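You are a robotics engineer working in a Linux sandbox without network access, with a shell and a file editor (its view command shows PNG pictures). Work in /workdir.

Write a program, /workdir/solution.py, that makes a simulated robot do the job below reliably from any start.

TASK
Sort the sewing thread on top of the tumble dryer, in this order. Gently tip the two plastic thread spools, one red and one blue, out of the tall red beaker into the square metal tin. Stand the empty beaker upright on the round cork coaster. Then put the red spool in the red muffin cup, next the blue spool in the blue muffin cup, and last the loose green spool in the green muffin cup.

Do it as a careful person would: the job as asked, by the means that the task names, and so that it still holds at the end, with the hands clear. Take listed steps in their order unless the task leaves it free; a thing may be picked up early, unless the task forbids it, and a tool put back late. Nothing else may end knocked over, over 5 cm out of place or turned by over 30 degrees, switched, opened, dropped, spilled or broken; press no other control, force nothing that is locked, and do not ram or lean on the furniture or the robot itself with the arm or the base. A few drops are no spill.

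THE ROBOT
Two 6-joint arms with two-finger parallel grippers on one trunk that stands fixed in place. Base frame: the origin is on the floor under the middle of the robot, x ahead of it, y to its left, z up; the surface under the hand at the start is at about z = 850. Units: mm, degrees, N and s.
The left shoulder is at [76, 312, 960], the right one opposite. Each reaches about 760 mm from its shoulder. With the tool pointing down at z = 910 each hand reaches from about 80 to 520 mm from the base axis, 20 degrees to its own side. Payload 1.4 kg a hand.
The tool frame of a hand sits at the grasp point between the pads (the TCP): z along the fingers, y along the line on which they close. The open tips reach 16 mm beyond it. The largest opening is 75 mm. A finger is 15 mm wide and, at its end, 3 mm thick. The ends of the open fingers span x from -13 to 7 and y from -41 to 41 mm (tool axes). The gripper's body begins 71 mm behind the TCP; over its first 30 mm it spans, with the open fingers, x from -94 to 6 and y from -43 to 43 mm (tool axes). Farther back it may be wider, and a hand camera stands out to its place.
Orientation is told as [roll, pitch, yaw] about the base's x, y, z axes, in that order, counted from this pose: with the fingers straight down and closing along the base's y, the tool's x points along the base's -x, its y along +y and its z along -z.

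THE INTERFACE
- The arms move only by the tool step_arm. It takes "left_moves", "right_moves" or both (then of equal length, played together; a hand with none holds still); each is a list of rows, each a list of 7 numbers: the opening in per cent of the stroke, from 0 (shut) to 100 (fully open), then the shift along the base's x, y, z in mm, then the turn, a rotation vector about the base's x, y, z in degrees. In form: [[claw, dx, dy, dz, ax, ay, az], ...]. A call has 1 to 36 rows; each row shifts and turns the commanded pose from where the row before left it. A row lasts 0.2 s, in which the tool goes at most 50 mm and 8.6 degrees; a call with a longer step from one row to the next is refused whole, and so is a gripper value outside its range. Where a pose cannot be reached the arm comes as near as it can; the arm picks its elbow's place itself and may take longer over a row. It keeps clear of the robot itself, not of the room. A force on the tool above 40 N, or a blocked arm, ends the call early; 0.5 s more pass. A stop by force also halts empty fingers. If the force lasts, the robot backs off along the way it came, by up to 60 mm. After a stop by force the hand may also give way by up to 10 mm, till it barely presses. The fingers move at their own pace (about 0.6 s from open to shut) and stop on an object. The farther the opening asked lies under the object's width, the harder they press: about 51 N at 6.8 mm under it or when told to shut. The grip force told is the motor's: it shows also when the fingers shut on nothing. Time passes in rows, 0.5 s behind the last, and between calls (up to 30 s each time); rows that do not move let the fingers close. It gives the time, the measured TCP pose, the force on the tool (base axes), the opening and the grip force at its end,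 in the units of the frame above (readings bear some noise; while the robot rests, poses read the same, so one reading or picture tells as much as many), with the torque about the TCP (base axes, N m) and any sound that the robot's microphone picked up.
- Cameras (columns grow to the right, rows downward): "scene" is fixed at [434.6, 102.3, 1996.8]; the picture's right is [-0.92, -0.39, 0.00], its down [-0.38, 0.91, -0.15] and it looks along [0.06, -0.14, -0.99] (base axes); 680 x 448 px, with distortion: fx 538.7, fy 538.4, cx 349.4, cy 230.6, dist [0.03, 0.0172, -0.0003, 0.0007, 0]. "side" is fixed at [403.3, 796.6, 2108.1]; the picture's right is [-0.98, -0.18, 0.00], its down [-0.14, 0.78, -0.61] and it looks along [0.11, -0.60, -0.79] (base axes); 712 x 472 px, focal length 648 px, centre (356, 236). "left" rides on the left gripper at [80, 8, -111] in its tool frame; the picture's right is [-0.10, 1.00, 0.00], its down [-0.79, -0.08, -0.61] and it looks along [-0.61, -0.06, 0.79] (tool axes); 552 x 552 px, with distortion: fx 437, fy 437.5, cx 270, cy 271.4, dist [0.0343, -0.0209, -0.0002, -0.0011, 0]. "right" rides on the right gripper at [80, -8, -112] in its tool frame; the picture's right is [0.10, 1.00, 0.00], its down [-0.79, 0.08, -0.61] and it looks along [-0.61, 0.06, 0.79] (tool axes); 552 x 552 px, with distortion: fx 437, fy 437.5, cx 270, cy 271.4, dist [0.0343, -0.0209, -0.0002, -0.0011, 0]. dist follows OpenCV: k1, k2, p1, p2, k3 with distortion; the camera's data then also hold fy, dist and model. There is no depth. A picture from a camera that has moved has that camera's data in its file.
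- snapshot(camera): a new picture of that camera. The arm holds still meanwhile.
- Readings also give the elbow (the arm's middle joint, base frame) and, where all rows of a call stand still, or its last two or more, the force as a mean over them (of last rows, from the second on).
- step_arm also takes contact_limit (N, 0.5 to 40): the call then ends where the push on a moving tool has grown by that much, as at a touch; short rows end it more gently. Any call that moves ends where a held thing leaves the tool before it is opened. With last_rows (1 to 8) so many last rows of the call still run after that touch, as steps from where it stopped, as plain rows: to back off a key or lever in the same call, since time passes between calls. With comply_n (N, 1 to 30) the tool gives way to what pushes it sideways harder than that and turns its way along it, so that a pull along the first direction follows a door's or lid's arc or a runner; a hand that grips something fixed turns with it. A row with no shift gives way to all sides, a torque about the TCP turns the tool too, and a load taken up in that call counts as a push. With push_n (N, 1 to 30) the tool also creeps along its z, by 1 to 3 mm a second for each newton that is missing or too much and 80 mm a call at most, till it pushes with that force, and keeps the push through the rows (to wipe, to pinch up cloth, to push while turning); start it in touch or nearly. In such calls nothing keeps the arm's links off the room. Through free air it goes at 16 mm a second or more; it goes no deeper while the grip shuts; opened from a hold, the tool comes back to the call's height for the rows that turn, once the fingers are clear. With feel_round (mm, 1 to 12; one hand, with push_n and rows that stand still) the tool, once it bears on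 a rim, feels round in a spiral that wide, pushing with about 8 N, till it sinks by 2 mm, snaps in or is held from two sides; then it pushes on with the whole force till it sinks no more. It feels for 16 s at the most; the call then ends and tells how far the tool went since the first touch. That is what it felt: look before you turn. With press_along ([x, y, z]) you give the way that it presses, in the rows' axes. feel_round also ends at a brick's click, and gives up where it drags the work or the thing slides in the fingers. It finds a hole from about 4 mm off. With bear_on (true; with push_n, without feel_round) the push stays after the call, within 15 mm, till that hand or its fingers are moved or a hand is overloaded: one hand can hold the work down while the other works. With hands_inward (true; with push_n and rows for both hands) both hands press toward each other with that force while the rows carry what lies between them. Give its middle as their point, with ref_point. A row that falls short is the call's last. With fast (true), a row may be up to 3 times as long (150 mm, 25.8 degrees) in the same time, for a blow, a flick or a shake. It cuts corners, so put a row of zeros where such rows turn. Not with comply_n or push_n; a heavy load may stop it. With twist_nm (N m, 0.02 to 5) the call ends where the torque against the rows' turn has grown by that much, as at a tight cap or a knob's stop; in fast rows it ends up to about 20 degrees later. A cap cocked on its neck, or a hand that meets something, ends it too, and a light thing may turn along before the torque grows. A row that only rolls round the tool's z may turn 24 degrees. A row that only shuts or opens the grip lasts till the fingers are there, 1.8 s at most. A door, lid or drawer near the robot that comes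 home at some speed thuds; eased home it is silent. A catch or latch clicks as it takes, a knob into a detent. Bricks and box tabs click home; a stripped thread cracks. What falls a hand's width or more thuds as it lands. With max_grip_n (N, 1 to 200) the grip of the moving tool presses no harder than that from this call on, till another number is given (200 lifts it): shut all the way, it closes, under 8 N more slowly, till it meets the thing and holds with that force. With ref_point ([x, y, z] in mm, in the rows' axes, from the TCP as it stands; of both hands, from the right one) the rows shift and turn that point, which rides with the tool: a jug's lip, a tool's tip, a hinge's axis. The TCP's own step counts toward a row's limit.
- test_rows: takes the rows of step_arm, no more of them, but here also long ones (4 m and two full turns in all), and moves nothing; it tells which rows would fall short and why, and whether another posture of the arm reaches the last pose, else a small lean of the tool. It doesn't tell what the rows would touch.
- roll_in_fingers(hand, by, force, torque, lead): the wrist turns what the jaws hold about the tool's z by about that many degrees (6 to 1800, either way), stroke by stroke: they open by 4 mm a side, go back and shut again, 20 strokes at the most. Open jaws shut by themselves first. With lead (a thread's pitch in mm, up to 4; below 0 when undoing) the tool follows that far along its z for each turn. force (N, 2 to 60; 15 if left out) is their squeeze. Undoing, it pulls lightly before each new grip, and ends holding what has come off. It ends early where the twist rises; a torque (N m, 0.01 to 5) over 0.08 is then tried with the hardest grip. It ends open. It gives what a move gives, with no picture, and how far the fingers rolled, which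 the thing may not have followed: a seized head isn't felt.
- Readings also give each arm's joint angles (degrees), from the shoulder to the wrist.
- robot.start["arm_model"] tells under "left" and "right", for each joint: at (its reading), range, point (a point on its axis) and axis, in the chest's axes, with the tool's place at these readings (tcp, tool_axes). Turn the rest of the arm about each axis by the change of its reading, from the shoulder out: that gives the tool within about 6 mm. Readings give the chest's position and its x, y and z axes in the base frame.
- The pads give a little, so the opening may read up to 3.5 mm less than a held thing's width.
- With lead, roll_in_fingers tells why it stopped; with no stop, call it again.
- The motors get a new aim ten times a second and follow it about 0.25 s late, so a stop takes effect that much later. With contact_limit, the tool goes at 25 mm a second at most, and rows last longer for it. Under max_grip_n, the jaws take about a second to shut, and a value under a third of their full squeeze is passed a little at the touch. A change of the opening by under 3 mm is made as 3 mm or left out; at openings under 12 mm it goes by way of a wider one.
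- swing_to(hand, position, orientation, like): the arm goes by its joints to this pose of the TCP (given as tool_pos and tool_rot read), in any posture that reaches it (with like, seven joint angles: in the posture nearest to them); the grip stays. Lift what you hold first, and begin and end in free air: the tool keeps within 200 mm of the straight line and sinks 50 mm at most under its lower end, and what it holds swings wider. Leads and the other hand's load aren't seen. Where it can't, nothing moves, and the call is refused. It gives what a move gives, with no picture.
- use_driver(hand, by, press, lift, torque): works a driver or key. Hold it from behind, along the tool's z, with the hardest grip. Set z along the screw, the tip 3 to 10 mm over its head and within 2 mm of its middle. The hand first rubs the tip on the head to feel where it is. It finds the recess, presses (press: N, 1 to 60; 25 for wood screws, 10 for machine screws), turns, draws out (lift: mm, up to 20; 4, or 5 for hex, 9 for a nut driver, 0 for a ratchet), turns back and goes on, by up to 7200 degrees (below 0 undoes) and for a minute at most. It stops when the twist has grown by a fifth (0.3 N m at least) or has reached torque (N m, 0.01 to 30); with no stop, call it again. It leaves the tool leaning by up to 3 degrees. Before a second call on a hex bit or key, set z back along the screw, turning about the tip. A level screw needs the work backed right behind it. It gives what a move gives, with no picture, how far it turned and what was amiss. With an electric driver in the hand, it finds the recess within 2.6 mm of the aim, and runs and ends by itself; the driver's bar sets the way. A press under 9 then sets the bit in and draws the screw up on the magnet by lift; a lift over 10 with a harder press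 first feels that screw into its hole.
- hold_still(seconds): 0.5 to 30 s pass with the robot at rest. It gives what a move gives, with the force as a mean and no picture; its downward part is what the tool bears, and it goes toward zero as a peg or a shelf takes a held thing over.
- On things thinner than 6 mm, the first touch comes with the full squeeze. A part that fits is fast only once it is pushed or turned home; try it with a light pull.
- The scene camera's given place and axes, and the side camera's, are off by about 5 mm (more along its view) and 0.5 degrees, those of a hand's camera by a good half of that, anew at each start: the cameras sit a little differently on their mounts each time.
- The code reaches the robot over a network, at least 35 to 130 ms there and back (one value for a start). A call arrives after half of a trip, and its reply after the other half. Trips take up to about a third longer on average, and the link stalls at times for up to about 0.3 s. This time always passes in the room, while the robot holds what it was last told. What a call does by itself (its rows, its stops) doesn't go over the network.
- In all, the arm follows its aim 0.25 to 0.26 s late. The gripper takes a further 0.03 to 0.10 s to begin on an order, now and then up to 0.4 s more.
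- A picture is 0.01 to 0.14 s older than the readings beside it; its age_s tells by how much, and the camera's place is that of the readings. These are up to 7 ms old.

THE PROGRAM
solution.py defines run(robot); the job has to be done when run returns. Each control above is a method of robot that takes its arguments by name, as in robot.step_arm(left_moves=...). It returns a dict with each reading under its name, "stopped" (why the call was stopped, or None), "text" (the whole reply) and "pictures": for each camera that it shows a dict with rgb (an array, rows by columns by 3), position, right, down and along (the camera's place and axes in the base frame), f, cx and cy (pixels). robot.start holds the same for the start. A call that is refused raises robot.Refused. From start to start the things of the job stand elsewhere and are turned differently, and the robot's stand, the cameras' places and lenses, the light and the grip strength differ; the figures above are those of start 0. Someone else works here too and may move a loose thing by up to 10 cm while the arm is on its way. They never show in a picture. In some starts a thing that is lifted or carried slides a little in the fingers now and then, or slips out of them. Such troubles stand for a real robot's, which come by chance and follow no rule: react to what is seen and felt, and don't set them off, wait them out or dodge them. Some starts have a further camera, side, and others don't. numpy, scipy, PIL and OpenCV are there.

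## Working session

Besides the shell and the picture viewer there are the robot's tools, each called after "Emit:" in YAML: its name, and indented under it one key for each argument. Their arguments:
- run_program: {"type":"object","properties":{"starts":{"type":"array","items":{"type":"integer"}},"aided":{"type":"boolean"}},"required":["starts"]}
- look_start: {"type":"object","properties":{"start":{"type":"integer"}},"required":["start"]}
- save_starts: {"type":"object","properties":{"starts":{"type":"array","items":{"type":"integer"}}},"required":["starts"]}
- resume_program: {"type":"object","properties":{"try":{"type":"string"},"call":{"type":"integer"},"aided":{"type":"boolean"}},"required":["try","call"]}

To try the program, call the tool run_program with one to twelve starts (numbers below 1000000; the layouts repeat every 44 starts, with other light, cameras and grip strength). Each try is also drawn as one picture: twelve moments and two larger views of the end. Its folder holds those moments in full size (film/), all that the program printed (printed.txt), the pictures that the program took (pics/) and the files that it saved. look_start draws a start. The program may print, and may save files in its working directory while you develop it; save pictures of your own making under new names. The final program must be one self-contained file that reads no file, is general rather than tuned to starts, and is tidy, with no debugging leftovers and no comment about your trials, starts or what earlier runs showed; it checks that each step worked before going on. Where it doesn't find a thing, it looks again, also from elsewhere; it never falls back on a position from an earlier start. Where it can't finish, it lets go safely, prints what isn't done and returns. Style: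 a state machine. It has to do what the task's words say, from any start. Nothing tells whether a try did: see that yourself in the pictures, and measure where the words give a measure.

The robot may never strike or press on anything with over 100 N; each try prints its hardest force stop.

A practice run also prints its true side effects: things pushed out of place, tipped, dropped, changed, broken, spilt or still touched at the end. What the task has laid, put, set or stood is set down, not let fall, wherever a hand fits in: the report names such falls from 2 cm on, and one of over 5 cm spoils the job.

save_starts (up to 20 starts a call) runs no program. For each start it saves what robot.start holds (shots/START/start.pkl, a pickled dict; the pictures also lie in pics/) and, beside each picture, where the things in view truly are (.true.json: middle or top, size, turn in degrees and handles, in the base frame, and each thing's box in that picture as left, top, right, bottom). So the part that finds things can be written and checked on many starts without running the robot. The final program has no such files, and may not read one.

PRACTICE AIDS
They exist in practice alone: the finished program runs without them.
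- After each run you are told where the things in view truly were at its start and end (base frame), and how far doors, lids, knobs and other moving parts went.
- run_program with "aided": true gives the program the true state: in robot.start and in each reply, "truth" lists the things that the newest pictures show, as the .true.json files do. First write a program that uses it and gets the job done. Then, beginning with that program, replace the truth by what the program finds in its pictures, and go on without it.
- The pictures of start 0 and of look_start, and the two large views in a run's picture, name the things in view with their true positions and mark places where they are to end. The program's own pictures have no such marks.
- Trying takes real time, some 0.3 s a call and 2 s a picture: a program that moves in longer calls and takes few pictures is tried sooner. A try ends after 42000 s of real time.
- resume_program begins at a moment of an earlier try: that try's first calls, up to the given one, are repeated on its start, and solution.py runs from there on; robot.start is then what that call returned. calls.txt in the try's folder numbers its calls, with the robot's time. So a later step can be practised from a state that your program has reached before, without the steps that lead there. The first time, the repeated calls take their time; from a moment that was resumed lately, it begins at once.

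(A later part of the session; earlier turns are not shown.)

```bash
cd /workdir && sed -n 64,135p runs/016_start82/dev.txt | cut -c1-190; cat src/p5_arm.py
```

```text
== check_spool #81 t=157.2
  #83 right: rc bc tin+3[615  43  10] bs gs  
  #84 scene: bea rc bc gc coa tin bs  
  #85 side: bea gc coa tin bs  
== take_spool #85 t=159.7
  #87 right: bea rc tin bs+3[555 -32  58] jump [-2.2 -1.6 -0.9] 
== free_spool #87 t=162.5
  #89 right: rc bc tin bs  
  #91 right: rc bc gc tin bs jump [-4.2 -1.  -1.7] 
  #96 in(5) [550.2 -79.9 884.5] head 33 pitch 67 lean 12 gap 38 room 0.0 merit 10.2 miss [-0.4  0.3 -0.5]
== take_spool #98 t=187.9
  #100 right: bea rc tin bs+15[554 -30  56] jump [1.6 1.5 1.7] 
== free_spool #100 t=192.2
  #102 right: rc bc gc tin bs  
  #104 right: rc bc gc tin bs jump [-0.7  1.9 -0. ] 
      true spool [549 -28 868] yaw 150.0 tilt 90
  #108 in(4) [546.  -74.1 891. ] head 4 pitch 62 lean 0 gap 38 room 0.0 merit 8.4 miss [0.2 0.3 2. ]
== take_spool #110 t=209.9
  #112 right: bea rc tin bs+15[552 -25  60]  
== free_spool #112 t=214.6
  #117 right: bea tin bs  
  #119 right: rc bc gc tin bs jump [-0.1 -2.5 -0.2] 
  #126 in(6) [541.3 -35.2 887.7] head 4 pitch 45 lean 12 gap 38 room 0.0 merit 7.1 miss [8.2 4.1 9.7]
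== take_spool #128 t=247.1
  #130 right: bea tin bs+17[551 -25  62]  
== free_spool #130 t=251.2
== draw_tin #130 t=251.2
  #132 right: bea jump [-2.7 -1.4 -2.5] 
  #133 scene: bea gc coa tin  
  #136 in(3) [513.   41.2 892. ] head 99 pitch 42 lean 0 gap 30 room 13.0 merit 9.8 miss [ 0.2 -1.4  0.3]
  #137 close gap 2.9 force 49.9
      true tin [539  42 875] yaw -171.0 tilt 0
      true spool [478 -27 868] yaw 152.0 tilt 90
  #143 scene: bea rc bc gc coa tin bs+6[473 -30  61] gs  
  #144 side: bea rc bc gc coa tin bs+3[473 -27  59] gs  
  #145 left: bea bc gc coa tin  
  #146 right: bea rc bc gc tin jump [3.7 0.7 2.4] 
== take_spool #146 t=278.4
  #148 right: tin bs+3[473 -24  59] jump [ 1.5 -1.7  0.9] 
  #153 right: bs+10[482 -20  63]  
  #155 right: bs  
  #160 in(5) [483.6 -16.  876.8] head 88 pitch 68 lean 10 gap 36 room 3.4 merit 3.6 miss [0.8 1.1 1.5]
  #161 close gap 27.4 force 14.8
      true spool [474 -29 917] yaw 147.0 tilt 90
  #163 right: tin jump [-2.4 -0.8 -0.9] hold [ 8.1  1.5 -6.2  0.3  3.4  1.2]
== put_spool #163 t=308.3
      true spool [ 690 -134  901] yaw 156.0 tilt 129
      true spool [ 692 -133  911] yaw 157.0 tilt 131
      true spool [ 692 -133  915] yaw 157.0 tilt 131
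  #167 right: bc gc tin  
      true spool [ 695 -135  921] yaw 156.0 tilt 131
      true spool [ 694 -136  892] yaw 156.0 tilt 130
      true spool [ 696 -136  901] yaw 156.0 tilt 131
      true spool [ 696 -138  898] yaw 155.0 tilt 130
      true spool [ 694 -136  878] yaw 156.0 tilt 129
      true spool [ 695 -134  884] yaw 157.0 tilt 130
  #175 in(8) [ 697.9 -134.5  895.7] head 44 pitch 30 lean 0 gap None room 3.0 merit 1.2 miss [0.8 0.5 2. ]
== check_spool #178 t=331.2
  #180 right: rc bc gc tin gs  
  #181 scene: bea rc bc gc coa tin  
  #182 side: bea rc bc gc coa tin  
== take_spool #182 t=334.4
  #184 right: rc bc gc gs jump [0.2 2.4 0.1] 
  #186 right: bc gc gs jump [ 0.9 -2.5  0. ] 
  #191 in(5) [ 642.7 -244.3  885.9] head 5 pitch 54 lean 0 gap 50 room 11.0 merit -6.2 miss [-0.8 -0.1  0.2]
  #192 close gap 27.0 force 11.8
      true spool [ 649 -241  932] yaw 17.0 tilt 1
  #194 right: bc gc  
== put_spool #194 t=354.0
      true spool [ 775 -196  929] yaw 33.0 tilt 30
  #195 STOP stopped in row 21 (right hand): the force on the tool passed its limit at 40 N (the readings are from after the stop); the commanded pose is now the measured one
PRINT Setback: the right arm stopped: stopped in row 21 (right hand): the force on the tool passed its limit at 40 N (the readings are from after the stop); the commanded pose is now the mea


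# ----------------------------------------------------------------------------------------------
# Moving an arm with soft joints
# ----------------------------------------------------------------------------------------------

# A pace is the greatest step of a row, in mm and in degrees.
BRISK, STEADY, GENTLE, RAKING, TIPPING = (36.0, 7.0), (20.0, 5.0), (7.0, 2.5), (4.0, 2.0), (4.0, 1.0)
# Friction makes each joint trail its command by about this much.
TRAIL = np.array([0.2, 0.64, 0.38, 0.28, 0.3, 0.25])
# The joints' errors change with the posture, most where the elbow is stretched or folded, and the
# true arm keeps up with that by only so many degrees in a row.
CREEP = 0.85
JOINT_CHOICES = np.array(grid(*[[0.0, 1.0]] * 6)).T


class Setback(Exception):
    """A step did not go as planned, and the state machine has to take stock."""


def dense(knots, spacing=0.6):
    """Joint angles along a path that is straight in the joints between the knots."""
    return along(knots, spacing)


class Arm:
    """Drives one arm along joint paths, leading each joint by as much as it trails its command."""

    def __init__(self, robot, scene, hand):
        self.robot, self.scene, self.hand = robot, scene, hand
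        self.command = read_pose(robot.start, hand)
        self.lead, self.way = np.zeros(6), np.zeros(6)
        self.held, self.hold = None, None
        self.note(robot.start)
        self.claw = min(100.0, 100.0 * self.gap / STROKE)

    def note(self, reply):
        self.joints = read_joints(reply, self.hand)
        self.gap = float(reply[self.hand + "_finger_gap"])

    @property
    def pose(self):
        return self.scene.tool(self.hand, self.joints)

    def is_at(self, joints):
        miss = step_between(tool_pose(self.hand, self.joints), tool_pose(self.hand, joints))
        return norm(miss[:3]) < 16 and norm(miss[3:]) < 5

    def is_behind(self, joints):
        """Whether the tool comes to the pose of the joint angles by going straight ahead."""
        miss = step_between(np.eye(4), inverse(tool_pose(self.hand, self.joints)) @ tool_pose(self.hand, joints))
        return norm(miss[:2]) < 14 and -10 < miss[2] < 110 and norm(miss[3:]) < 5

    def balls(self, gap=None, touch=0.0):
        """The hand and what it holds, which may sink into other things by touch."""
        balls = hand_balls(self.gap if gap is None else gap)
        return np.vstack([balls, held_balls(self.held.kind, self.hold, -touch)]) if self.held else balls

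    def send(self, poses, **options):
        """Commands the poses, one to a row; raises Setback if the robot stops short."""
        for first in range(0, len(poses), 36):
            batch = [self.command, *poses[first:first + 36]]
            rows = [[self.claw, *step_between(a, b).tolist()] for a, b in zip(batch, batch[1:])]
            reply = self.robot.step_arm(**{self.hand + "_moves": rows}, **options)
            self.note(reply)
            self.command = batch[-1]
            trouble = reply.get("stopped") or next((key for key in reply if "out of reach" in key), None)
            if trouble:
                self.command, self.lead, self.way = read_pose(reply, self.hand), np.zeros(6), np.zeros(6)
                raise Setback(f"the {self.hand} arm stopped: {trouble}")

    def follow(self, knots, pace=BRISK, **options):
        """Eases along a path of joint angles."""
        start = self.joints
        path = dense([start, *knots])
        poses = tool_pose(self.hand, path)
        turns = Rotation.from_matrix(poses[1:, :3, :3] @ np.swapaxes(poses[:-1, :3, :3], 1, 2)).magnitude()
        turns = np.maximum(np.degrees(turns), np.abs(np.diff(path[:, 2])) * (0.6 + ramp(path[1:, 2], 55.0, 30.0)))
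        nudged = shift(0.1 * self.scene.belief[self.hand, "foot"]) @ poses
        errors = 10 * (solve_joints(self.hand, nudged)[0] - solve_joints(self.hand, poses)[0])
        rows = [norm(np.diff(origin(poses), axis=0)) / pace[0], turns / pace[1], np.abs(np.diff(errors, axis=0)).max(-1) / CREEP]
        done = np.r_[0.0, np.cumsum(np.max(rows, 0).clip(1e-9, 2.0))]
        speed = np.minimum(np.arange(1, int(done[-1]) + 4), 3.0)
        speed = np.minimum(speed, speed[::-1])
        speed = np.insert(speed, len(speed) // 2, [speed.max()] * int(speed.sum() < speed.max() * done[-1]))
        stops = np.cumsum(speed) / speed.sum() * done[-1]
        aims = np.stack([np.interp(stops, done, angles) for angles in path.T], -1)
        commands = self.led(aims)
        self.send(self.bridged(tool_pose(self.hand, commands)), **options)
        self.lead = commands[-1] - self.joints

    def led(self, aims):
        """Commands for a series of joint angles: a joint that goes on a little keeps the lead it has."""
        anchor, lead, commands = self.joints, self.lead, []
        for joints, upcoming in zip(aims, [*aims[1:], aims[-1]]):
            going = np.abs(upcoming - anchor) > 0.04
            way = np.where(going, np.sign(upcoming - anchor), self.way)
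            kept = (way == self.way) * np.exp(-np.abs(joints - anchor) ** 2) * np.where(lead * way > TRAIL, 1.0, 0.7)
            lead = np.where(going, way * TRAIL + kept * (lead - way * TRAIL), lead)
            self.way, anchor = way, np.where(going, joints, anchor)
            commands.append(joints + lead)
        return np.array(commands)

    def bridged(self, poses):
        """The poses, with more between any two that lie too far apart for one row."""
        result = [self.command]
        for pose in poses:
            start = result[-1]
            step = step_between(start, pose)
            count = int(max(norm(step[:3]) / 48.0, norm(step[3:]) / 8.3)) + 1
            for share in np.arange(1, count + 1) / count:
                between = nudge(step * share)
                between[:3, :3], between[:3, 3] = between[:3, :3] @ start[:3, :3], origin(between) + origin(start)
                result.append(between)
        return result[1:]

    def settle(self, joints, within, tries=3):
        """Corrects the tool towards the pose of the joint angles, sparing joints that would have to turn back."""
        weights = np.array([1.0, 1.0, 1.0, 1.3, 1.3, 1.3])
        for _ in range(tries):
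            here = tool_pose(self.hand, self.joints)
            miss = weights * step_between(here, tool_pose(self.hand, joints))
            slopes = weights * [step_between(here, pose) for pose in tool_pose(self.hand, self.joints + np.eye(6))]
            used = JOINT_CHOICES[..., None] * slopes
            steps = np.linalg.solve(used @ np.swapaxes(used, 1, 2) + 0.5 * np.eye(6), used @ miss[:, None])[..., 0]
            doubt = np.where(steps * self.way < 0, 0.35, np.minimum(0.05 + 0.3 * np.abs(steps), 0.35)) * JOINT_CHOICES
            step = steps[np.argmin(norm(steps @ slopes - miss) ** 2 + doubt**2 @ norm(slopes) ** 2)]
            if norm(miss[:3]) < within and norm(miss[3:]) < 2.0 or not step.any():
                break
            self.follow([self.joints + step], GENTLE)

    def anchor(self):
        """In free air, sets the robot's own command to ours, from which it parts at a stop."""
        angles = Rotation.from_matrix(self.command[:3, :3] * [-1, 1, -1]).as_euler("xyz", degrees=True)
        self.note(self.robot.swing_to(hand=self.hand, position=origin(self.command).tolist(), orientation=angles.tolist(),
                                      like=np.insert(self.joints, 2, 0.0).tolist()))

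    def wait(self, seconds):
        self.note(self.robot.hold_still(seconds=seconds))

    def open(self, gap=STROKE):
        self.claw = min(100.0, 100.0 * gap / STROKE)
        self.send([self.command] * 2)

    def close(self, force):
        self.claw = 0.0
        self.send([self.command] * 5, max_grip_n=force)
```

Emit:
run_program:
  starts: [100,101,102,103,104,106,107,108,109,110,111,112]

```text
start 100: the program ran to its end; ended at 246 s after 138 calls; force stops 0; side effects: none; picture: runs/017_start100/film.png
truly, at the start (base frame, mm): plastic beaker middle [649.0, 200.0, 915.0], turned 163.0 degrees; square cake tin middle [560.0, 11.0, 875.0], turned 1.0 degrees; coaster middle [475.0, 222.0, 852.0], turned 142.0 degrees; thread spool middle [661.0, 197.0, 875.0], turned 171.0 degrees; silicone muffin cup middle [468.0, -156.0, 866.0], turned -106.0 degrees; thread spool middle [635.0, 205.0, 877.0], turned 170.0 degrees; silicone muffin cup middle [572.0, -151.0, 866.0], turned -49.0 degrees; thread spool middle [408.0, -248.0, 870.0], turned 6.0 degrees; silicone muffin cup middle [715.0, -217.0, 866.0], turned 135.0 degrees; tumble dryer water tank middle [418.0, 218.0, 768.0], slid to 0.0 (shut 0.0, open 200.0); tumble dryer start button middle [344.0, -225.0, 760.0], slid to -0.0 (shut 0.0, open 2.0); washing machine soap drawer middle [447.0, -404.0, 770.0], slid to 0.0 (shut 0.0, open 200.0); tumble dryer power button middle [344.0, -120.0, 760.0], slid to -0.0 (shut 0.0, open 2.0); tumble dryer program dial middle [336.0, 35.0, 776.0], turned to -0.0 degrees (shut 0.0, open 315.0); gym towel middle [590.0, -460.0, 856.0], its own corners [[802.0, -537.0, 853.0], [802.0, -530.0, 859.0], [381.0, -530.0, 859.0], [381.0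, -534.0, 853.0]], 52% lying open; linen napkin middle [521.0, 571.0, 914.0], its own corners [[363.0, 394.0, 916.0], [686.0, 415.0, 915.0], [672.0, 737.0, 917.0], [349.0, 717.0, 915.0]], 100% lying open
truly, at the end (base frame, mm): plastic beaker middle [479.0, 221.0, 920.0], turned 151.0 degrees; square cake tin middle [560.0, 11.0, 875.0], turned 1.0 degrees; coaster middle [475.0, 222.0, 852.0], turned 142.0 degrees; thread spool middle [471.0, -162.0, 872.0], turned 168.0 degrees; silicone muffin cup middle [470.0, -162.0, 866.0], turned -105.0 degrees; thread spool middle [572.0, -152.0, 872.0], turned 114.0 degrees; silicone muffin cup middle [572.0, -151.0, 866.0], turned -49.0 degrees; thread spool middle [711.0, -219.0, 878.0], turned -20.0 degrees; silicone muffin cup middle [715.0, -217.0, 866.0], turned 135.0 degrees; tumble dryer water tank middle [418.0, 218.0, 768.0], slid to 0.0 (shut 0.0, open 200.0); washing machine soap drawer middle [447.0, -404.0, 770.0], slid to 0.0 (shut 0.0, open 200.0); linen napkin middle [521.0, 571.0, 914.0], its own corners [[363.0, 394.0, 916.0], [686.0, 415.0, 915.0], [672.0, 737.0, 917.0], [349.0, 717.0, 915.0]], 100% lying open; tumble dryer program dial middle [336.0, 35.0, 776.0], turned to -0.0 degrees (shut 0.0, open 315.0); gym towel middle [590.0, -460.0, 856.0], its own corners [[802.0, -537.0, 853.0], [802.0, -530.0, 859.0], [381.0, -530.0, 859.0], [381.0, -534.0, 853.0]], 52% lying open
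truly, parts that move: tumble dryer water tank slides from 0 (shut) to 200 (open) mm: 0 at the start, 0 to 0 on the way, 0 at the end; tumble dryer start button slides from 0 (shut) to 2 (open) mm: -0 at the start, -0 to -0 on the way, -0 at the end; washing machine soap drawer slides from 0 (shut) to 200 (open) mm: 0 at the start, 0 to 0 on the way, 0 at the end; tumble dryer power button slides from 0 (shut) to 2 (open) mm: -0 at the start, -0 to -0 on the way, -0 at the end; tumble dryer program dial turns from 0 (shut) to 315 (open) degrees: -0 at the start, -0 to -0 on the way, -0 at the end; iron heat dial turns from 0 (shut) to 270 (open) degrees: 0 at the start, 0 to 0 on the way, 0 at the end
Done.
calls 138 robot time 245.3 real 896 cpu 26

start 101: the program ran to its end; ended at 316 s after 184 calls; force stops 0; side effects: none; picture: runs/017_start101/film.png
truly, at the start (base frame, mm): plastic beaker middle [729.0, 293.0, 915.0], turned -154.0 degrees; square cake tin middle [721.0, 41.0, 875.0], turned 178.0 degrees; coaster middle [571.0, 229.0, 852.0], turned -104.0 degrees; thread spool middle [740.0, 298.0, 875.0], turned -160.0 degrees; silicone muffin cup middle [460.0, -101.0, 866.0], turned -170.0 degrees; thread spool middle [717.0, 287.0, 878.0], turned -159.0 degrees; silicone muffin cup middle [627.0, -140.0, 866.0], turned 0.0 degrees; thread spool middle [531.0, -239.0, 870.0], turned 12.0 degrees; silicone muffin cup middle [763.0, -232.0, 866.0], turned 171.0 degrees; tumble dryer water tank middle [418.0, 218.0, 768.0], slid to 0.0 (shut 0.0, open 200.0); tumble dryer start button middle [344.0, -225.0, 760.0], slid to -0.0 (shut 0.0, open 2.0); washing machine soap drawer middle [447.0, -404.0, 770.0], slid to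 0.0 (shut 0.0, open 200.0); tumble dryer program dial middle [336.0, 35.0, 776.0], turned to -0.0 degrees (shut 0.0, open 315.0); gym towel middle [590.0, -460.0, 856.0], its own corners [[802.0, -537.0, 853.0], [802.0, -530.0, 859.0], [381.0, -530.0, 859.0], [381.0, -534.0, 853.0]], 52% lying open; linen napkin middle [521.0, 571.0, 914.0], its own corners [[363.0, 394.0, 916.0], [686.0, 415.0, 915.0], [672.0, 737.0, 917.0], [349.0, 717.0, 915.0]], 100% lying open; laundry pod middle [448.0, -701.0, 859.0], turned 60.0 degrees
truly, at the end (base frame, mm): plastic beaker middle [574.0, 230.0, 920.0], turned 166.0 degrees; square cake tin middle [717.0, 45.0, 875.0], turned -179.0 degrees; coaster middle [571.0, 229.0, 852.0], turned -104.0 degrees; thread spool middle [460.0, -101.0, 873.0], turned -94.0 degrees; silicone muffin cup middle [460.0, -101.0, 866.0], turned -171.0 degrees; thread spool middle [626.0, -140.0, 872.0], turned 96.0 degrees; silicone muffin cup middle [626.0, -140.0, 866.0], turned 0.0 degrees; thread spool middle [768.0, -232.0, 875.0], turned -36.0 degrees; silicone muffin cup middle [763.0, -232.0, 866.0], turned 171.0 degrees; tumble dryer water tank middle [418.0, 218.0, 768.0], slid to 0.0 (shut 0.0, open 200.0); washing machine soap drawer middle [447.0, -404.0, 770.0], slid to 0.0 (shut 0.0, open 200.0); tumble dryer program dial middle [336.0, 35.0, 776.0], turned to -0.0 degrees (shut 0.0, open 315.0); linen napkin middle [521.0, 571.0, 914.0], its own corners [[363.0, 394.0, 916.0], [686.0, 415.0, 915.0], [672.0, 737.0, 917.0], [349.0, 717.0, 915.0]], 100% lying open; gym towel middle [590.0, -460.0, 856.0], its own corners [[802.0, -537.0, 853.0], [802.0, -530.0, 859.0], [381.0, -530.0, 859.0], [381.0, -534.0, 853.0]], 52% lying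 open; washing machine program dial middle [356.0, -585.0, 776.0], turned to -0.0 degrees (shut 0.0, open 315.0)
truly, parts that move: tumble dryer water tank slides from 0 (shut) to 200 (open) mm: 0 at the start, 0 to 0 on the way, 0 at the end; tumble dryer start button slides from 0 (shut) to 2 (open) mm: -0 at the start, -0 to -0 on the way, -0 at the end; washing machine soap drawer slides from 0 (shut) to 200 (open) mm: 0 at the start, 0 to 0 on the way, 0 at the end; tumble dryer program dial turns from 0 (shut) to 315 (open) degrees: -0 at the start, -0 to -0 on the way, -0 at the end; washing machine program dial turns from 0 (shut) to 315 (open) degrees: -0 at the start, -0 to -0 on the way, -0 at the end; laundry cabinet right drawer slides from 0 (shut) to 370 (open) mm: 0 at the start, 0 to 0 on the way, 0 at the end
Done.
calls 184 robot time 315.3 real 1139 cpu 41

start 102: the program ran to its end; ended at 184 s after 115 calls; force stops 0; side effects: none; picture: runs/017_start102/film.png
truly, at the start (base frame, mm): plastic beaker middle [522.0, 131.0, 915.0], turned 31.0 degrees; square cake tin middle [502.0, -42.0, 875.0], turned -91.0 degrees; coaster middle [386.0, 120.0, 852.0], turned 0.0 degrees; thread spool middle [511.0, 124.0, 875.0], turned 25.0 degrees; silicone muffin cup middle [376.0, -240.0, 866.0], turned 0.0 degrees; thread spool middle [534.0, 137.0, 878.0], turned 26.0 degrees; silicone muffin cup middle [497.0, -235.0, 866.0], turned 110.0 degrees; thread spool middle [451.0, -324.0, 870.0], turned 151.0 degrees; silicone muffin cup middle [600.0, -293.0, 866.0], turned -34.0 degrees; tumble dryer start button middle [344.0, -325.0, 760.0], slid to -0.0 (shut 0.0, open 2.0); tumble dryer power button middle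 [344.0, -220.0, 760.0], slid to -0.0 (shut 0.0, open 2.0); tumble dryer program dial middle [336.0, -65.0, 776.0], turned to -0.0 degrees (shut 0.0, open 315.0); washing machine soap drawer middle [447.0, -504.0, 770.0], slid to 0.0 (shut 0.0, open 200.0); linen napkin middle [521.0, 471.0, 914.0], its own corners [[363.0, 294.0, 916.0], [686.0, 315.0, 915.0], [672.0, 637.0, 917.0], [349.0, 617.0, 915.0]], 100% lying open; laundry cabinet right drawer middle [504.0, 497.0, 778.0], slid to 0.0 (shut 0.0, open 370.0); gym towel middle [590.0, -560.0, 856.0], its own corners [[802.0, -637.0, 853.0], [802.0, -630.0, 859.0], [381.0, -630.0, 859.0], [381.0, -634.0, 853.0]], 52% lying open
truly, at the end (base frame, mm): plastic beaker middle [387.0, 119.0, 920.0], turned 17.0 degrees; square cake tin middle [502.0, -42.0, 875.0], turned -91.0 degrees; coaster middle [386.0, 120.0, 852.0], turned 0.0 degrees; thread spool middle [376.0, -240.0, 873.0], turned -66.0 degrees; silicone muffin cup middle [376.0, -240.0, 866.0], turned 0.0 degrees; thread spool middle [497.0, -235.0, 872.0], turned -36.0 degrees; silicone muffin cup middle [497.0, -235.0, 866.0], turned 110.0 degrees; thread spool middle [604.0, -290.0, 875.0], turned 126.0 degrees; silicone muffin cup middle [600.0, -293.0, 866.0], turned -35.0 degrees; linen napkin middle [521.0, 471.0, 914.0], its own corners [[363.0, 294.0, 916.0], [686.0, 315.0, 915.0], [672.0, 637.0, 917.0], [349.0, 617.0, 915.0]], 100% lying open; tumble dryer water tank middle [418.0, 118.0, 768.0], slid to 0.0 (shut 0.0, open 200.0); tumble dryer program dial middle [336.0, -65.0, 776.0], turned to -0.0 degrees (shut 0.0, open 315.0); washing machine soap drawer middle [447.0, -504.0, 770.0], slid to 0.0 (shut 0.0, open 200.0); laundry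 cabinet right drawer middle [504.0, 497.0, 778.0], slid to 0.0 (shut 0.0, open 370.0); gym towel middle [590.0, -560.0, 856.0], its own corners [[802.0, -637.0, 853.0], [802.0, -630.0, 859.0], [381.0, -630.0, 859.0], [381.0, -634.0, 853.0]], 52% lying open
truly, parts that move: tumble dryer start button slides from 0 (shut) to 2 (open) mm: -0 at the start, -0 to -0 on the way, -0 at the end; tumble dryer power button slides from 0 (shut) to 2 (open) mm: -0 at the start, -0 to -0 on the way, -0 at the end; tumble dryer program dial turns from 0 (shut) to 315 (open) degrees: -0 at the start, -0 to -0 on the way, -0 at the end; washing machine soap drawer slides from 0 (shut) to 200 (open) mm: 0 at the start, 0 to 0 on the way, 0 at the end; laundry cabinet right drawer slides from 0 (shut) to 370 (open) mm: 0 at the start, 0 to 0 on the way, 0 at the end; tumble dryer water tank slides from 0 (shut) to 200 (open) mm: 0 at the start, 0 to 0 on the way, 0 at the end; washing machine program dial turns from 0 (shut) to 315 (open) degrees: -0 at the start, -0 to -0 on the way, -0 at the end
Done.
calls 115 robot time 183.2 real 678 cpu 14

start 103: the program ran to its end; ended at 207 s after 131 calls; force stops 0; side effects: none; picture: runs/017_start103/film.png
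truly, at the start (base frame, mm): plastic beaker middle [626.0, 164.0, 915.0], turned 71.0 degrees; square cake tin middle [604.0, -26.0, 875.0], turned -88.0 degrees; coaster middle [440.0, 152.0, 852.0], turned 178.0 degrees; thread spool middle [622.0, 152.0, 875.0], turned 66.0 degrees; silicone muffin cup middle [454.0, -198.0, 866.0], turned -40.0 degrees; thread spool middle [631.0, 177.0, 878.0], turned 67.0 degrees; silicone muffin cup middle [584.0, -216.0, 866.0], turned 113.0 degrees; thread spool middle [479.0, -287.0, 870.0], turned -115.0 degrees; silicone muffin cup middle [620.0, -328.0, 866.0], turned -110.0 degrees; tumble dryer start button middle [394.0, -325.0, 760.0], slid to -0.0 (shut 0.0, open 2.0); tumble dryer power button middle [394.0, -220.0, 760.0], slid to -0.0 (shut 0.0, open 2.0); tumble dryer program dial middle [386.0, -65.0, 776.0], turned to -0.0 degrees (shut 0.0, open 315.0); washing machine soap drawer middle [497.0, -504.0, 770.0], slid to 0.0 (shut 0.0, open 200.0); tumble dryer water tank middle [468.0, 118.0, 768.0], slid to 0.0 (shut 0.0, open 200.0); linen napkin middle [571.0, 471.0, 914.0], its own corners [[413.0, 294.0, 916.0], [736.0, 315.0, 915.0], [722.0, 637.0, 917.0], [399.0, 617.0, 915.0]], 100% lying open; laundry cabinet right drawer middle [554.0, 497.0, 778.0], slid to 0.0 (shut 0.0, open 370.0)
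truly, at the end (base frame, mm): plastic beaker middle [443.0, 151.0, 920.0], turned 54.0 degrees; square cake tin middle [604.0, -26.0, 875.0], turned -87.0 degrees; coaster middle [440.0, 152.0, 852.0], turned 178.0 degrees; thread spool middle [451.0, -197.0, 878.0], turned -31.0 degrees; silicone muffin cup middle [454.0, -198.0, 866.0], turned -41.0 degrees; thread spool middle [584.0, -216.0, 873.0], turned 66.0 degrees; silicone muffin cup middle [584.0, -216.0, 866.0], turned 113.0 degrees; thread spool middle [619.0, -330.0, 875.0], turned -120.0 degrees; silicone muffin cup middle [620.0, -328.0, 866.0], turned -109.0 degrees; tumble dryer power button middle [394.0, -220.0, 760.0], slid to -0.0 (shut 0.0, open 2.0); linen napkin middle [571.0, 471.0, 914.0], its own corners [[413.0, 294.0, 916.0], [736.0, 315.0, 915.0], [722.0, 637.0, 917.0], [399.0, 617.0, 915.0]], 100% lying open; tumble dryer program dial middle [386.0, -65.0, 776.0], turned to -0.0 degrees (shut 0.0, open 315.0); tumble dryer water tank middle [468.0, 118.0, 768.0], slid to 0.0 (shut 0.0, open 200.0); washing machine soap drawer middle [497.0, -504.0, 770.0], slid to 0.0 (shut 0.0, open 200.0); laundry cabinet right drawer middle [554.0, 497.0, 778.0], slid to 0.0 (shut 0.0, open 370.0)
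truly, parts that move: tumble dryer start button slides from 0 (shut) to 2 (open) mm: -0 at the start, -0 to -0 on the way, -0 at the end; tumble dryer power button slides from 0 (shut) to 2 (open) mm: -0 at the start, -0 to -0 on the way, -0 at the end; tumble dryer program dial turns from 0 (shut) to 315 (open) degrees: -0 at the start, -0 to -0 on the way, -0 at the end; washing machine soap drawer slides from 0 (shut) to 200 (open) mm: 0 at the start, 0 to 0 on the way, 0 at the end; tumble dryer water tank slides from 0 (shut) to 200 (open) mm: 0 at the start, 0 to 0 on the way, 0 at the end; laundry cabinet right drawer slides from 0 (shut) to 370 (open) mm: 0 at the start, 0 to 0 on the way, 0 at the end; washing machine program dial turns from 0 (shut) to 315 (open) degrees: -0 at the start, -0 to -0 on the way, -0 at the end
Done.
calls 131 robot time 206.2 real 769 cpu 17

start 104: the program ran to its end; ended at 247 s after 149 calls; force stops 0; side effects: none; picture: runs/017_start104/film.png
truly, at the start (base frame, mm): plastic beaker middle [623.0, 284.0, 915.0], turned 84.0 degrees; square cake tin middle [504.0, 96.0, 875.0], turned 88.0 degrees; coaster middle [463.0, 300.0, 852.0], turned 45.0 degrees; thread spool middle [622.0, 271.0, 875.0], turned 92.0 degrees; silicone muffin cup middle [472.0, -95.0, 866.0], turned 152.0 degrees; thread spool middle [625.0, 298.0, 877.0], turned 91.0 degrees; silicone muffin cup middle [573.0, -72.0, 866.0], turned -86.0 degrees; thread spool middle [439.0, -203.0, 870.0], turned -90.0 degrees; silicone muffin cup middle [787.0, -124.0, 866.0], turned -30.0 degrees; tumble dryer water tank middle [368.0, 268.0, 768.0], slid to 0.0 (shut 0.0, open 200.0); washing machine soap drawer middle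 [397.0, -354.0, 770.0], slid to 0.0 (shut 0.0, open 200.0); gym towel middle [540.0, -410.0, 856.0], its own corners [[752.0, -487.0, 853.0], [752.0, -480.0, 859.0], [331.0, -480.0, 859.0], [331.0, -484.0, 853.0]], 52% lying open; tumble dryer program dial middle [286.0, 85.0, 776.0], turned to -0.0 degrees (shut 0.0, open 315.0); washing machine program dial middle [306.0, -535.0, 776.0], turned to -0.0 degrees (shut 0.0, open 315.0); linen napkin middle [471.0, 621.0, 914.0], its own corners [[313.0, 444.0, 916.0], [636.0, 465.0, 915.0], [622.0, 787.0, 917.0], [299.0, 767.0, 915.0]], 100% lying open; laundry cabinet right drawer middle [454.0, 647.0, 778.0], slid to 0.0 (shut 0.0, open 370.0)
truly, at the end (base frame, mm): plastic beaker middle [465.0, 298.0, 920.0], turned 81.0 degrees; square cake tin middle [504.0, 96.0, 875.0], turned 87.0 degrees; coaster middle [463.0, 300.0, 852.0], turned 45.0 degrees; thread spool middle [472.0, -95.0, 873.0], turned -36.0 degrees; silicone muffin cup middle [472.0, -95.0, 866.0], turned 153.0 degrees; thread spool middle [573.0, -72.0, 873.0], turned 164.0 degrees; silicone muffin cup middle [573.0, -72.0, 866.0], turned -86.0 degrees; thread spool middle [785.0, -134.0, 879.0], turned -80.0 degrees; silicone muffin cup middle [787.0, -124.0, 866.0], turned -30.0 degrees; tumble dryer water tank middle [368.0, 268.0, 768.0], slid to 0.0 (shut 0.0, open 200.0); washing machine soap drawer middle [397.0, -354.0, 770.0], slid to 0.0 (shut 0.0, open 200.0); gym towel middle [540.0, -410.0, 856.0], its own corners [[752.0, -487.0, 853.0], [752.0, -480.0, 859.0], [331.0, -480.0, 859.0], [331.0, -484.0, 853.0]], 52% lying open; tumble dryer program dial middle [286.0, 85.0, 776.0], turned to -0.0 degrees (shut 0.0, open 315.0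); washing machine program dial middle [306.0, -535.0, 776.0], turned to -0.0 degrees (shut 0.0, open 315.0); tumble dryer power button middle [294.0, -70.0, 760.0], slid to -0.0 (shut 0.0, open 2.0); linen napkin middle [471.0, 621.0, 914.0], its own corners [[313.0, 444.0, 916.0], [636.0, 465.0, 915.0], [622.0, 787.0, 917.0], [299.0, 767.0, 915.0]], 100% lying open
truly, parts that move: tumble dryer water tank slides from 0 (shut) to 200 (open) mm: 0 at the start, 0 to 0 on the way, 0 at the end; washing machine soap drawer slides from 0 (shut) to 200 (open) mm: 0 at the start, 0 to 0 on the way, 0 at the end; tumble dryer program dial turns from 0 (shut) to 315 (open) degrees: -0 at the start, -0 to -0 on the way, -0 at the end; washing machine program dial turns from 0 (shut) to 315 (open) degrees: -0 at the start, -0 to -0 on the way, -0 at the end; laundry cabinet right drawer slides from 0 (shut) to 370 (open) mm: 0 at the start, 0 to 0 on the way, 0 at the end; tumble dryer power button slides from 0 (shut) to 2 (open) mm: -0 at the start, -0 to -0 on the way, -0 at the end
Done.
calls 149 robot time 246.6 real 926 cpu 20

start 106: the program ran to its end; ended at 226 s after 131 calls; force stops 0; side effects: none; picture: runs/017_start106/film.png
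truly, at the start (base frame, mm): plastic beaker middle [576.0, 196.0, 915.0], turned -56.0 degrees; square cake tin middle [519.0, 13.0, 875.0], turned -3.0 degrees; coaster middle [431.0, 259.0, 852.0], turned 20.0 degrees; thread spool middle [568.0, 207.0, 875.0], turned -48.0 degrees; silicone muffin cup middle [430.0, -146.0, 866.0], turned -92.0 degrees; thread spool middle [584.0, 184.0, 877.0], turned -49.0 degrees; silicone muffin cup middle [537.0, -140.0, 866.0], turned 0.0 degrees; thread spool middle [396.0, -256.0, 870.0], turned 20.0 degrees; silicone muffin cup middle [685.0, -189.0, 866.0], turned 133.0 degrees; tumble dryer water tank middle [418.0, 218.0, 768.0], slid to 0.0 (shut 0.0, open 200.0); tumble dryer start button middle [344.0, -225.0, 760.0], slid to -0.0 (shut 0.0, open 2.0); washing machine soap drawer middle [447.0, -404.0, 770.0], slid to 0.0 (shut 0.0, open 200.0); tumble dryer program dial middle [336.0, 35.0, 776.0], turned to -0.0 degrees (shut 0.0, open 315.0); washing machine program dial middle [356.0, -585.0, 776.0], turned to -0.0 degrees (shut 0.0, open 315.0); gym towel middle [590.0, -460.0, 856.0], its own corners [[802.0, -537.0, 853.0], [802.0, -530.0, 859.0], [381.0, -530.0, 859.0], [381.0, -534.0, 853.0]], 52% lying open; linen napkin middle [521.0, 571.0, 914.0], its own corners [[363.0, 394.0, 916.0], [686.0, 415.0, 915.0], [672.0, 737.0, 917.0], [349.0, 717.0, 915.0]], 100% lying open
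truly, at the end (base frame, mm): plastic beaker middle [430.0, 259.0, 920.0], turned -31.0 degrees; square cake tin middle [519.0, 13.0, 875.0], turned -3.0 degrees; coaster middle [431.0, 259.0, 852.0], turned 20.0 degrees; thread spool middle [430.0, -147.0, 872.0], turned 143.0 degrees; silicone muffin cup middle [430.0, -147.0, 866.0], turned -91.0 degrees; thread spool middle [537.0, -140.0, 873.0], turned -41.0 degrees; silicone muffin cup middle [537.0, -140.0, 866.0], turned 0.0 degrees; thread spool middle [683.0, -190.0, 875.0], turned -38.0 degrees; silicone muffin cup middle [685.0, -189.0, 866.0], turned 133.0 degrees; tumble dryer water tank middle [418.0, 218.0, 768.0], slid to 0.0 (shut 0.0, open 200.0); washing machine soap drawer middle [447.0, -404.0, 770.0], slid to 0.0 (shut 0.0, open 200.0); tumble dryer power button middle [344.0, -120.0, 760.0], slid to -0.0 (shut 0.0, open 2.0); linen napkin middle [521.0, 571.0, 914.0], its own corners [[363.0, 394.0, 916.0], [686.0, 415.0, 915.0], [672.0, 737.0, 917.0], [349.0, 717.0, 915.0]], 100% lying open; tumble dryer program dial middle [336.0, 35.0, 776.0], turned to -0.0 degrees (shut 0.0, open 315.0); gym towel middle [590.0, -460.0, 856.0], its own corners [[802.0, -537.0, 853.0], [802.0, -530.0, 859.0], [381.0, -530.0, 859.0], [381.0, -534.0, 853.0]], 52% lying open; washing machine program dial middle [356.0, -585.0, 776.0], turned to -0.0 degrees (shut 0.0, open 315.0)
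truly, parts that move: tumble dryer water tank slides from 0 (shut) to 200 (open) mm: 0 at the start, 0 to 0 on the way, 0 at the end; tumble dryer start button slides from 0 (shut) to 2 (open) mm: -0 at the start, -0 to -0 on the way, -0 at the end; washing machine soap drawer slides from 0 (shut) to 200 (open) mm: 0 at the start, 0 to 0 on the way, 0 at the end; tumble dryer program dial turns from 0 (shut) to 315 (open) degrees: -0 at the start, -0 to -0 on the way, -0 at the end; washing machine program dial turns from 0 (shut) to 315 (open) degrees: -0 at the start, -0 to -0 on the way, -0 at the end; tumble dryer power button slides from 0 (shut) to 2 (open) mm: -0 at the start, -0 to -0 on the way, -0 at the end; laundry cabinet right drawer slides from 0 (shut) to 370 (open) mm: 0 at the start, 0 to 0 on the way, 0 at the end; tumble dryer door turns from 0 (shut) to 130 (open) degrees: 0 at the start, 0 to 0 on the way, 0 at the end
Done.
calls 131 robot time 225.4 real 801 cpu 18

start 107: the program ran to its end; ended at 295 s after 173 calls; force stops 0; side effects: none; picture: runs/017_start107/film.png
truly, at the start (base frame, mm): plastic beaker middle [699.0, 281.0, 915.0], turned 159.0 degrees; square cake tin middle [601.0, 37.0, 875.0], turned -7.0 degrees; coaster middle [476.0, 234.0, 852.0], turned -2.0 degrees; thread spool middle [711.0, 277.0, 875.0], turned 167.0 degrees; silicone muffin cup middle [498.0, -129.0, 866.0], turned -18.0 degrees; silicone muffin cup middle [600.0, -143.0, 866.0], turned -7.0 degrees; thread spool middle [529.0, -213.0, 870.0], turned 15.0 degrees; silicone muffin cup middle [790.0, -211.0, 866.0], turned 117.0 degrees; tumble dryer start button middle [344.0, -225.0, 760.0], slid to -0.0 (shut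 0.0, open 2.0); washing machine soap drawer middle [447.0, -404.0, 770.0], slid to 0.0 (shut 0.0, open 200.0); gym towel middle [590.0, -460.0, 856.0], its own corners [[802.0, -537.0, 853.0], [802.0, -530.0, 859.0], [381.0, -530.0, 859.0], [381.0, -534.0, 853.0]], 52% lying open; linen napkin middle [521.0, 571.0, 914.0], its own corners [[363.0, 394.0, 916.0], [686.0, 415.0, 915.0], [672.0, 737.0, 917.0], [349.0, 717.0, 915.0]], 100% lying open; laundry cabinet right drawer middle [504.0, 597.0, 778.0], slid to 0.0 (shut 0.0, open 370.0); washing machine program dial middle [356.0, -585.0, 776.0], turned to -0.0 degrees (shut 0.0, open 315.0); tumble dryer water tank middle [418.0, 218.0, 768.0], slid to 0.0 (shut 0.0, open 200.0); tumble dryer program dial middle [336.0, 35.0, 776.0], turned to -0.0 degrees (shut 0.0, open 315.0)
truly, at the end (base frame, mm): plastic beaker middle [476.0, 233.0, 920.0], turned 132.0 degrees; square cake tin middle [602.0, 37.0, 875.0], turned -6.0 degrees; coaster middle [476.0, 234.0, 852.0], turned -2.0 degrees; thread spool middle [499.0, -129.0, 872.0], turned 32.0 degrees; silicone muffin cup middle [499.0, -129.0, 866.0], turned -20.0 degrees; thread spool middle [600.0, -142.0, 873.0], turned -92.0 degrees; silicone muffin cup middle [600.0, -143.0, 866.0], turned -7.0 degrees; thread spool middle [794.0, -210.0, 875.0], turned 0.0 degrees; silicone muffin cup middle [790.0, -211.0, 866.0], turned 117.0 degrees; tumble dryer water tank middle [418.0, 218.0, 768.0], slid to 0.0 (shut 0.0, open 200.0); washing machine soap drawer middle [447.0, -404.0, 770.0], slid to 0.0 (shut 0.0, open 200.0); linen napkin middle [521.0, 571.0, 914.0], its own corners [[363.0, 394.0, 916.0], [686.0, 415.0, 915.0], [672.0, 737.0, 917.0],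 [349.0, 717.0, 915.0]], 100% lying open; tumble dryer program dial middle [336.0, 35.0, 776.0], turned to -0.0 degrees (shut 0.0, open 315.0); gym towel middle [590.0, -460.0, 856.0], its own corners [[802.0, -537.0, 853.0], [802.0, -530.0, 859.0], [381.0, -530.0, 859.0], [381.0, -534.0, 853.0]], 52% lying open; washing machine program dial middle [356.0, -585.0, 776.0], turned to -0.0 degrees (shut 0.0, open 315.0)
truly, parts that move: tumble dryer start button slides from 0 (shut) to 2 (open) mm: -0 at the start, -0 to -0 on the way, -0 at the end; washing machine soap drawer slides from 0 (shut) to 200 (open) mm: 0 at the start, 0 to 0 on the way, 0 at the end; laundry cabinet right drawer slides from 0 (shut) to 370 (open) mm: 0 at the start, 0 to 0 on the way, 0 at the end; washing machine program dial turns from 0 (shut) to 315 (open) degrees: -0 at the start, -0 to -0 on the way, -0 at the end; tumble dryer water tank slides from 0 (shut) to 200 (open) mm: 0 at the start, 0 to 0 on the way, 0 at the end; tumble dryer program dial turns from 0 (shut) to 315 (open) degrees: -0 at the start, -0 to -0 on the way, -0 at the end; iron heat dial turns from 0 (shut) to 270 (open) degrees: 0 at the start, 0 to 0 on the way, 0 at the end
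Setback: the fingers missed the blue spool
Done.
calls 173 robot time 294.3 real 1019 cpu 23

start 108: the program ran to its end; ended at 328 s after 196 calls; force stops 0; side effects: none; picture: runs/017_start108/film.png
truly, at the start (base frame, mm): plastic beaker middle [709.0, 334.0, 915.0], turned 152.0 degrees; square cake tin middle [586.0, 80.0, 875.0], turned 0.0 degrees; coaster middle [573.0, 261.0, 852.0], turned -48.0 degrees; thread spool middle [720.0, 328.0, 875.0], turned 160.0 degrees; silicone muffin cup middle [484.0, -90.0, 866.0], turned -139.0 degrees; silicone muffin cup middle [585.0, -89.0, 866.0], turned -112.0 degrees; thread spool middle [546.0, -185.0, 870.0], turned 54.0 degrees; silicone muffin cup middle [685.0, -169.0, 866.0], turned 97.0 degrees; tumble dryer water tank middle [368.0, 268.0, 768.0], slid to 0.0 (shut 0.0, open 200.0); washing machine soap drawer middle [397.0, -354.0, 770.0], slid to 0.0 (shut 0.0, open 200.0); gym towel middle [540.0, -410.0, 856.0], its own corners [[752.0, -487.0, 853.0], [752.0, -480.0, 859.0], [331.0, -480.0, 859.0], [331.0, -484.0, 853.0]], 52% lying open; tumble dryer program dial middle [286.0, 85.0, 776.0], turned to -0.0 degrees (shut 0.0, open 315.0); washing machine program dial middle [306.0, -535.0, 776.0], turned to -0.0 degrees (shut 0.0, open 315.0); linen napkin middle [471.0, 621.0, 914.0], its own corners [[313.0, 444.0, 916.0], [636.0, 465.0, 915.0], [622.0, 787.0, 917.0], [299.0, 767.0, 915.0]], 100% lying open; laundry pod middle [398.0, -651.0, 859.0], turned 60.0 degrees; laundry pod middle [448.0, -651.0, 857.0], turned 91.0 degrees
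truly, at the end (base frame, mm): plastic beaker middle [571.0, 261.0, 920.0], turned 131.0 degrees; square cake tin middle [587.0, 81.0, 875.0], turned 0.0 degrees; coaster middle [573.0, 261.0, 852.0], turned -47.0 degrees; thread spool middle [484.0, -90.0, 873.0], turned -29.0 degrees; silicone muffin cup middle [484.0, -90.0, 866.0], turned -139.0 degrees; thread spool middle [585.0, -89.0, 873.0], turned -110.0 degrees; silicone muffin cup middle [585.0, -89.0, 866.0], turned -112.0 degrees; thread spool middle [688.0, -172.0, 875.0], turned 98.0 degrees; silicone muffin cup middle [685.0, -169.0, 866.0], turned 96.0 degrees; tumble dryer water tank middle [368.0, 268.0, 768.0], slid to 0.0 (shut 0.0, open 200.0); washing machine soap drawer middle [397.0, -354.0, 770.0], slid to 0.0 (shut 0.0, open 200.0); gym towel middle [540.0, -410.0, 856.0], its own corners [[752.0, -487.0, 853.0], [752.0, -480.0, 859.0], [331.0, -480.0, 859.0], [331.0, -484.0, 853.0]], 52% lying open; tumble dryer program dial middle [286.0, 85.0, 776.0], turned to -0.0 degrees (shut 0.0, open 315.0); linen napkin middle [471.0, 621.0, 914.0], its own corners [[313.0, 444.0, 916.0], [636.0, 465.0, 915.0], [622.0, 787.0, 917.0], [299.0, 767.0, 915.0]], 100% lying open; laundry pod middle [398.0, -651.0, 859.0], turned 60.0 degrees; laundry pod middle [448.0, -651.0, 857.0], turned 91.0 degrees
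truly, parts that move: tumble dryer water tank slides from 0 (shut) to 200 (open) mm: 0 at the start, 0 to 0 on the way, 0 at the end; washing machine soap drawer slides from 0 (shut) to 200 (open) mm: 0 at the start, 0 to 0 on the way, 0 at the end; tumble dryer program dial turns from 0 (shut) to 315 (open) degrees: -0 at the start, -0 to -0 on the way, -0 at the end; washing machine program dial turns from 0 (shut) to 315 (open) degrees: -0 at the start, -0 to -0 on the way, -0 at the end; iron heat dial turns from 0 (shut) to 270 (open) degrees: 0 at the start, 0 to 0 on the way, 0 at the end
Setback: the fingers missed the red spool
Done.
calls 196 robot time 327.2 real 1185 cpu 34

start 109: the program ran to its end; ended at 279 s after 149 calls; force stops 0; side effects: none; picture: runs/017_start109/film.png
truly, at the start (base frame, mm): plastic beaker middle [677.0, 228.0, 915.0], turned 3.0 degrees; square cake tin middle [548.0, 5.0, 875.0], turned 17.0 degrees; coaster middle [523.0, 209.0, 852.0], turned -78.0 degrees; thread spool middle [664.0, 227.0, 875.0], turned 11.0 degrees; silicone muffin cup middle [551.0, -190.0, 866.0], turned 0.0 degrees; thread spool middle [691.0, 229.0, 877.0], turned 10.0 degrees; silicone muffin cup middle [641.0, -190.0, 866.0], turned 0.0 degrees; thread spool middle [468.0, -187.0, 870.0], turned -110.0 degrees; silicone muffin cup middle [810.0, -228.0, 866.0], turned -43.0 degrees; tumble dryer start button middle [444.0, -275.0, 760.0], slid to -0.0 (shut 0.0, open 2.0); tumble dryer power button middle [444.0, -170.0, 760.0], slid to -0.0 (shut 0.0, open 2.0); washing machine soap drawer middle [547.0, -454.0, 770.0], slid to 0.0 (shut 0.0, open 200.0); tumble dryer water tank middle [518.0, 168.0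, 768.0], slid to 0.0 (shut 0.0, open 200.0); tumble dryer program dial middle [436.0, -15.0, 776.0], turned to -0.0 degrees (shut 0.0, open 315.0); washing machine program dial middle [456.0, -635.0, 776.0], turned to -0.0 degrees (shut 0.0, open 315.0); gym towel middle [690.0, -510.0, 856.0], its own corners [[902.0, -587.0, 853.0], [902.0, -580.0, 859.0], [481.0, -580.0, 859.0], [481.0, -584.0, 853.0]], 52% lying open
truly, at the end (base frame, mm): plastic beaker middle [523.0, 209.0, 920.0], turned -17.0 degrees; square cake tin middle [548.0, 5.0, 875.0], turned 17.0 degrees; coaster middle [523.0, 209.0, 852.0], turned -78.0 degrees; thread spool middle [552.0, -190.0, 872.0], turned 109.0 degrees; silicone muffin cup middle [552.0, -190.0, 866.0], turned 0.0 degrees; thread spool middle [641.0, -190.0, 872.0], turned 88.0 degrees; silicone muffin cup middle [641.0, -190.0, 866.0], turned 0.0 degrees; thread spool middle [816.0, -227.0, 875.0], turned -123.0 degrees; silicone muffin cup middle [810.0, -228.0, 866.0], turned -43.0 degrees; tumble dryer start button middle [444.0, -275.0, 760.0], slid to -0.0 (shut 0.0, open 2.0); tumble dryer power button middle [444.0, -170.0, 760.0], slid to -0.0 (shut 0.0, open 2.0); tumble dryer water tank middle [518.0, 168.0, 768.0], slid to 0.0 (shut 0.0, open 200.0); washing machine soap drawer middle [547.0, -454.0, 770.0], slid to 0.0 (shut 0.0, open 200.0); tumble dryer program dial middle [436.0, -15.0, 776.0], turned to -0.0 degrees (shut 0.0, open 315.0); linen napkin middle [621.0, 521.0, 914.0], its own corners [[463.0, 344.0, 916.0], [786.0, 365.0, 915.0], [772.0, 687.0, 917.0], [449.0, 667.0, 915.0]], 100% lying open
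truly, parts that move: tumble dryer start button slides from 0 (shut) to 2 (open) mm: -0 at the start, -0 to -0 on the way, -0 at the end; tumble dryer power button slides from 0 (shut) to 2 (open) mm: -0 at the start, -0 to -0 on the way, -0 at the end; washing machine soap drawer slides from 0 (shut) to 200 (open) mm: 0 at the start, 0 to 0 on the way, 0 at the end; tumble dryer water tank slides from 0 (shut) to 200 (open) mm: 0 at the start, 0 to 0 on the way, 0 at the end; tumble dryer program dial turns from 0 (shut) to 315 (open) degrees: -0 at the start, -0 to -0 on the way, -0 at the end; washing machine program dial turns from 0 (shut) to 315 (open) degrees: -0 at the start, -0 to -0 on the way, -0 at the end; laundry cabinet right drawer slides from 0 (shut) to 370 (open) mm: 0 at the start, 0 to 0 on the way, 0 at the end; tumble dryer door turns from 0 (shut) to 130 (open) degrees: 0 at the start, 0 to 0 on the way, 0 at the end
Done.
calls 149 robot time 278.1 real 1023 cpu 52

start 110: the program ran to its end; ended at 229 s after 131 calls; force stops 0; side effects: none; picture: runs/017_start110/film.png
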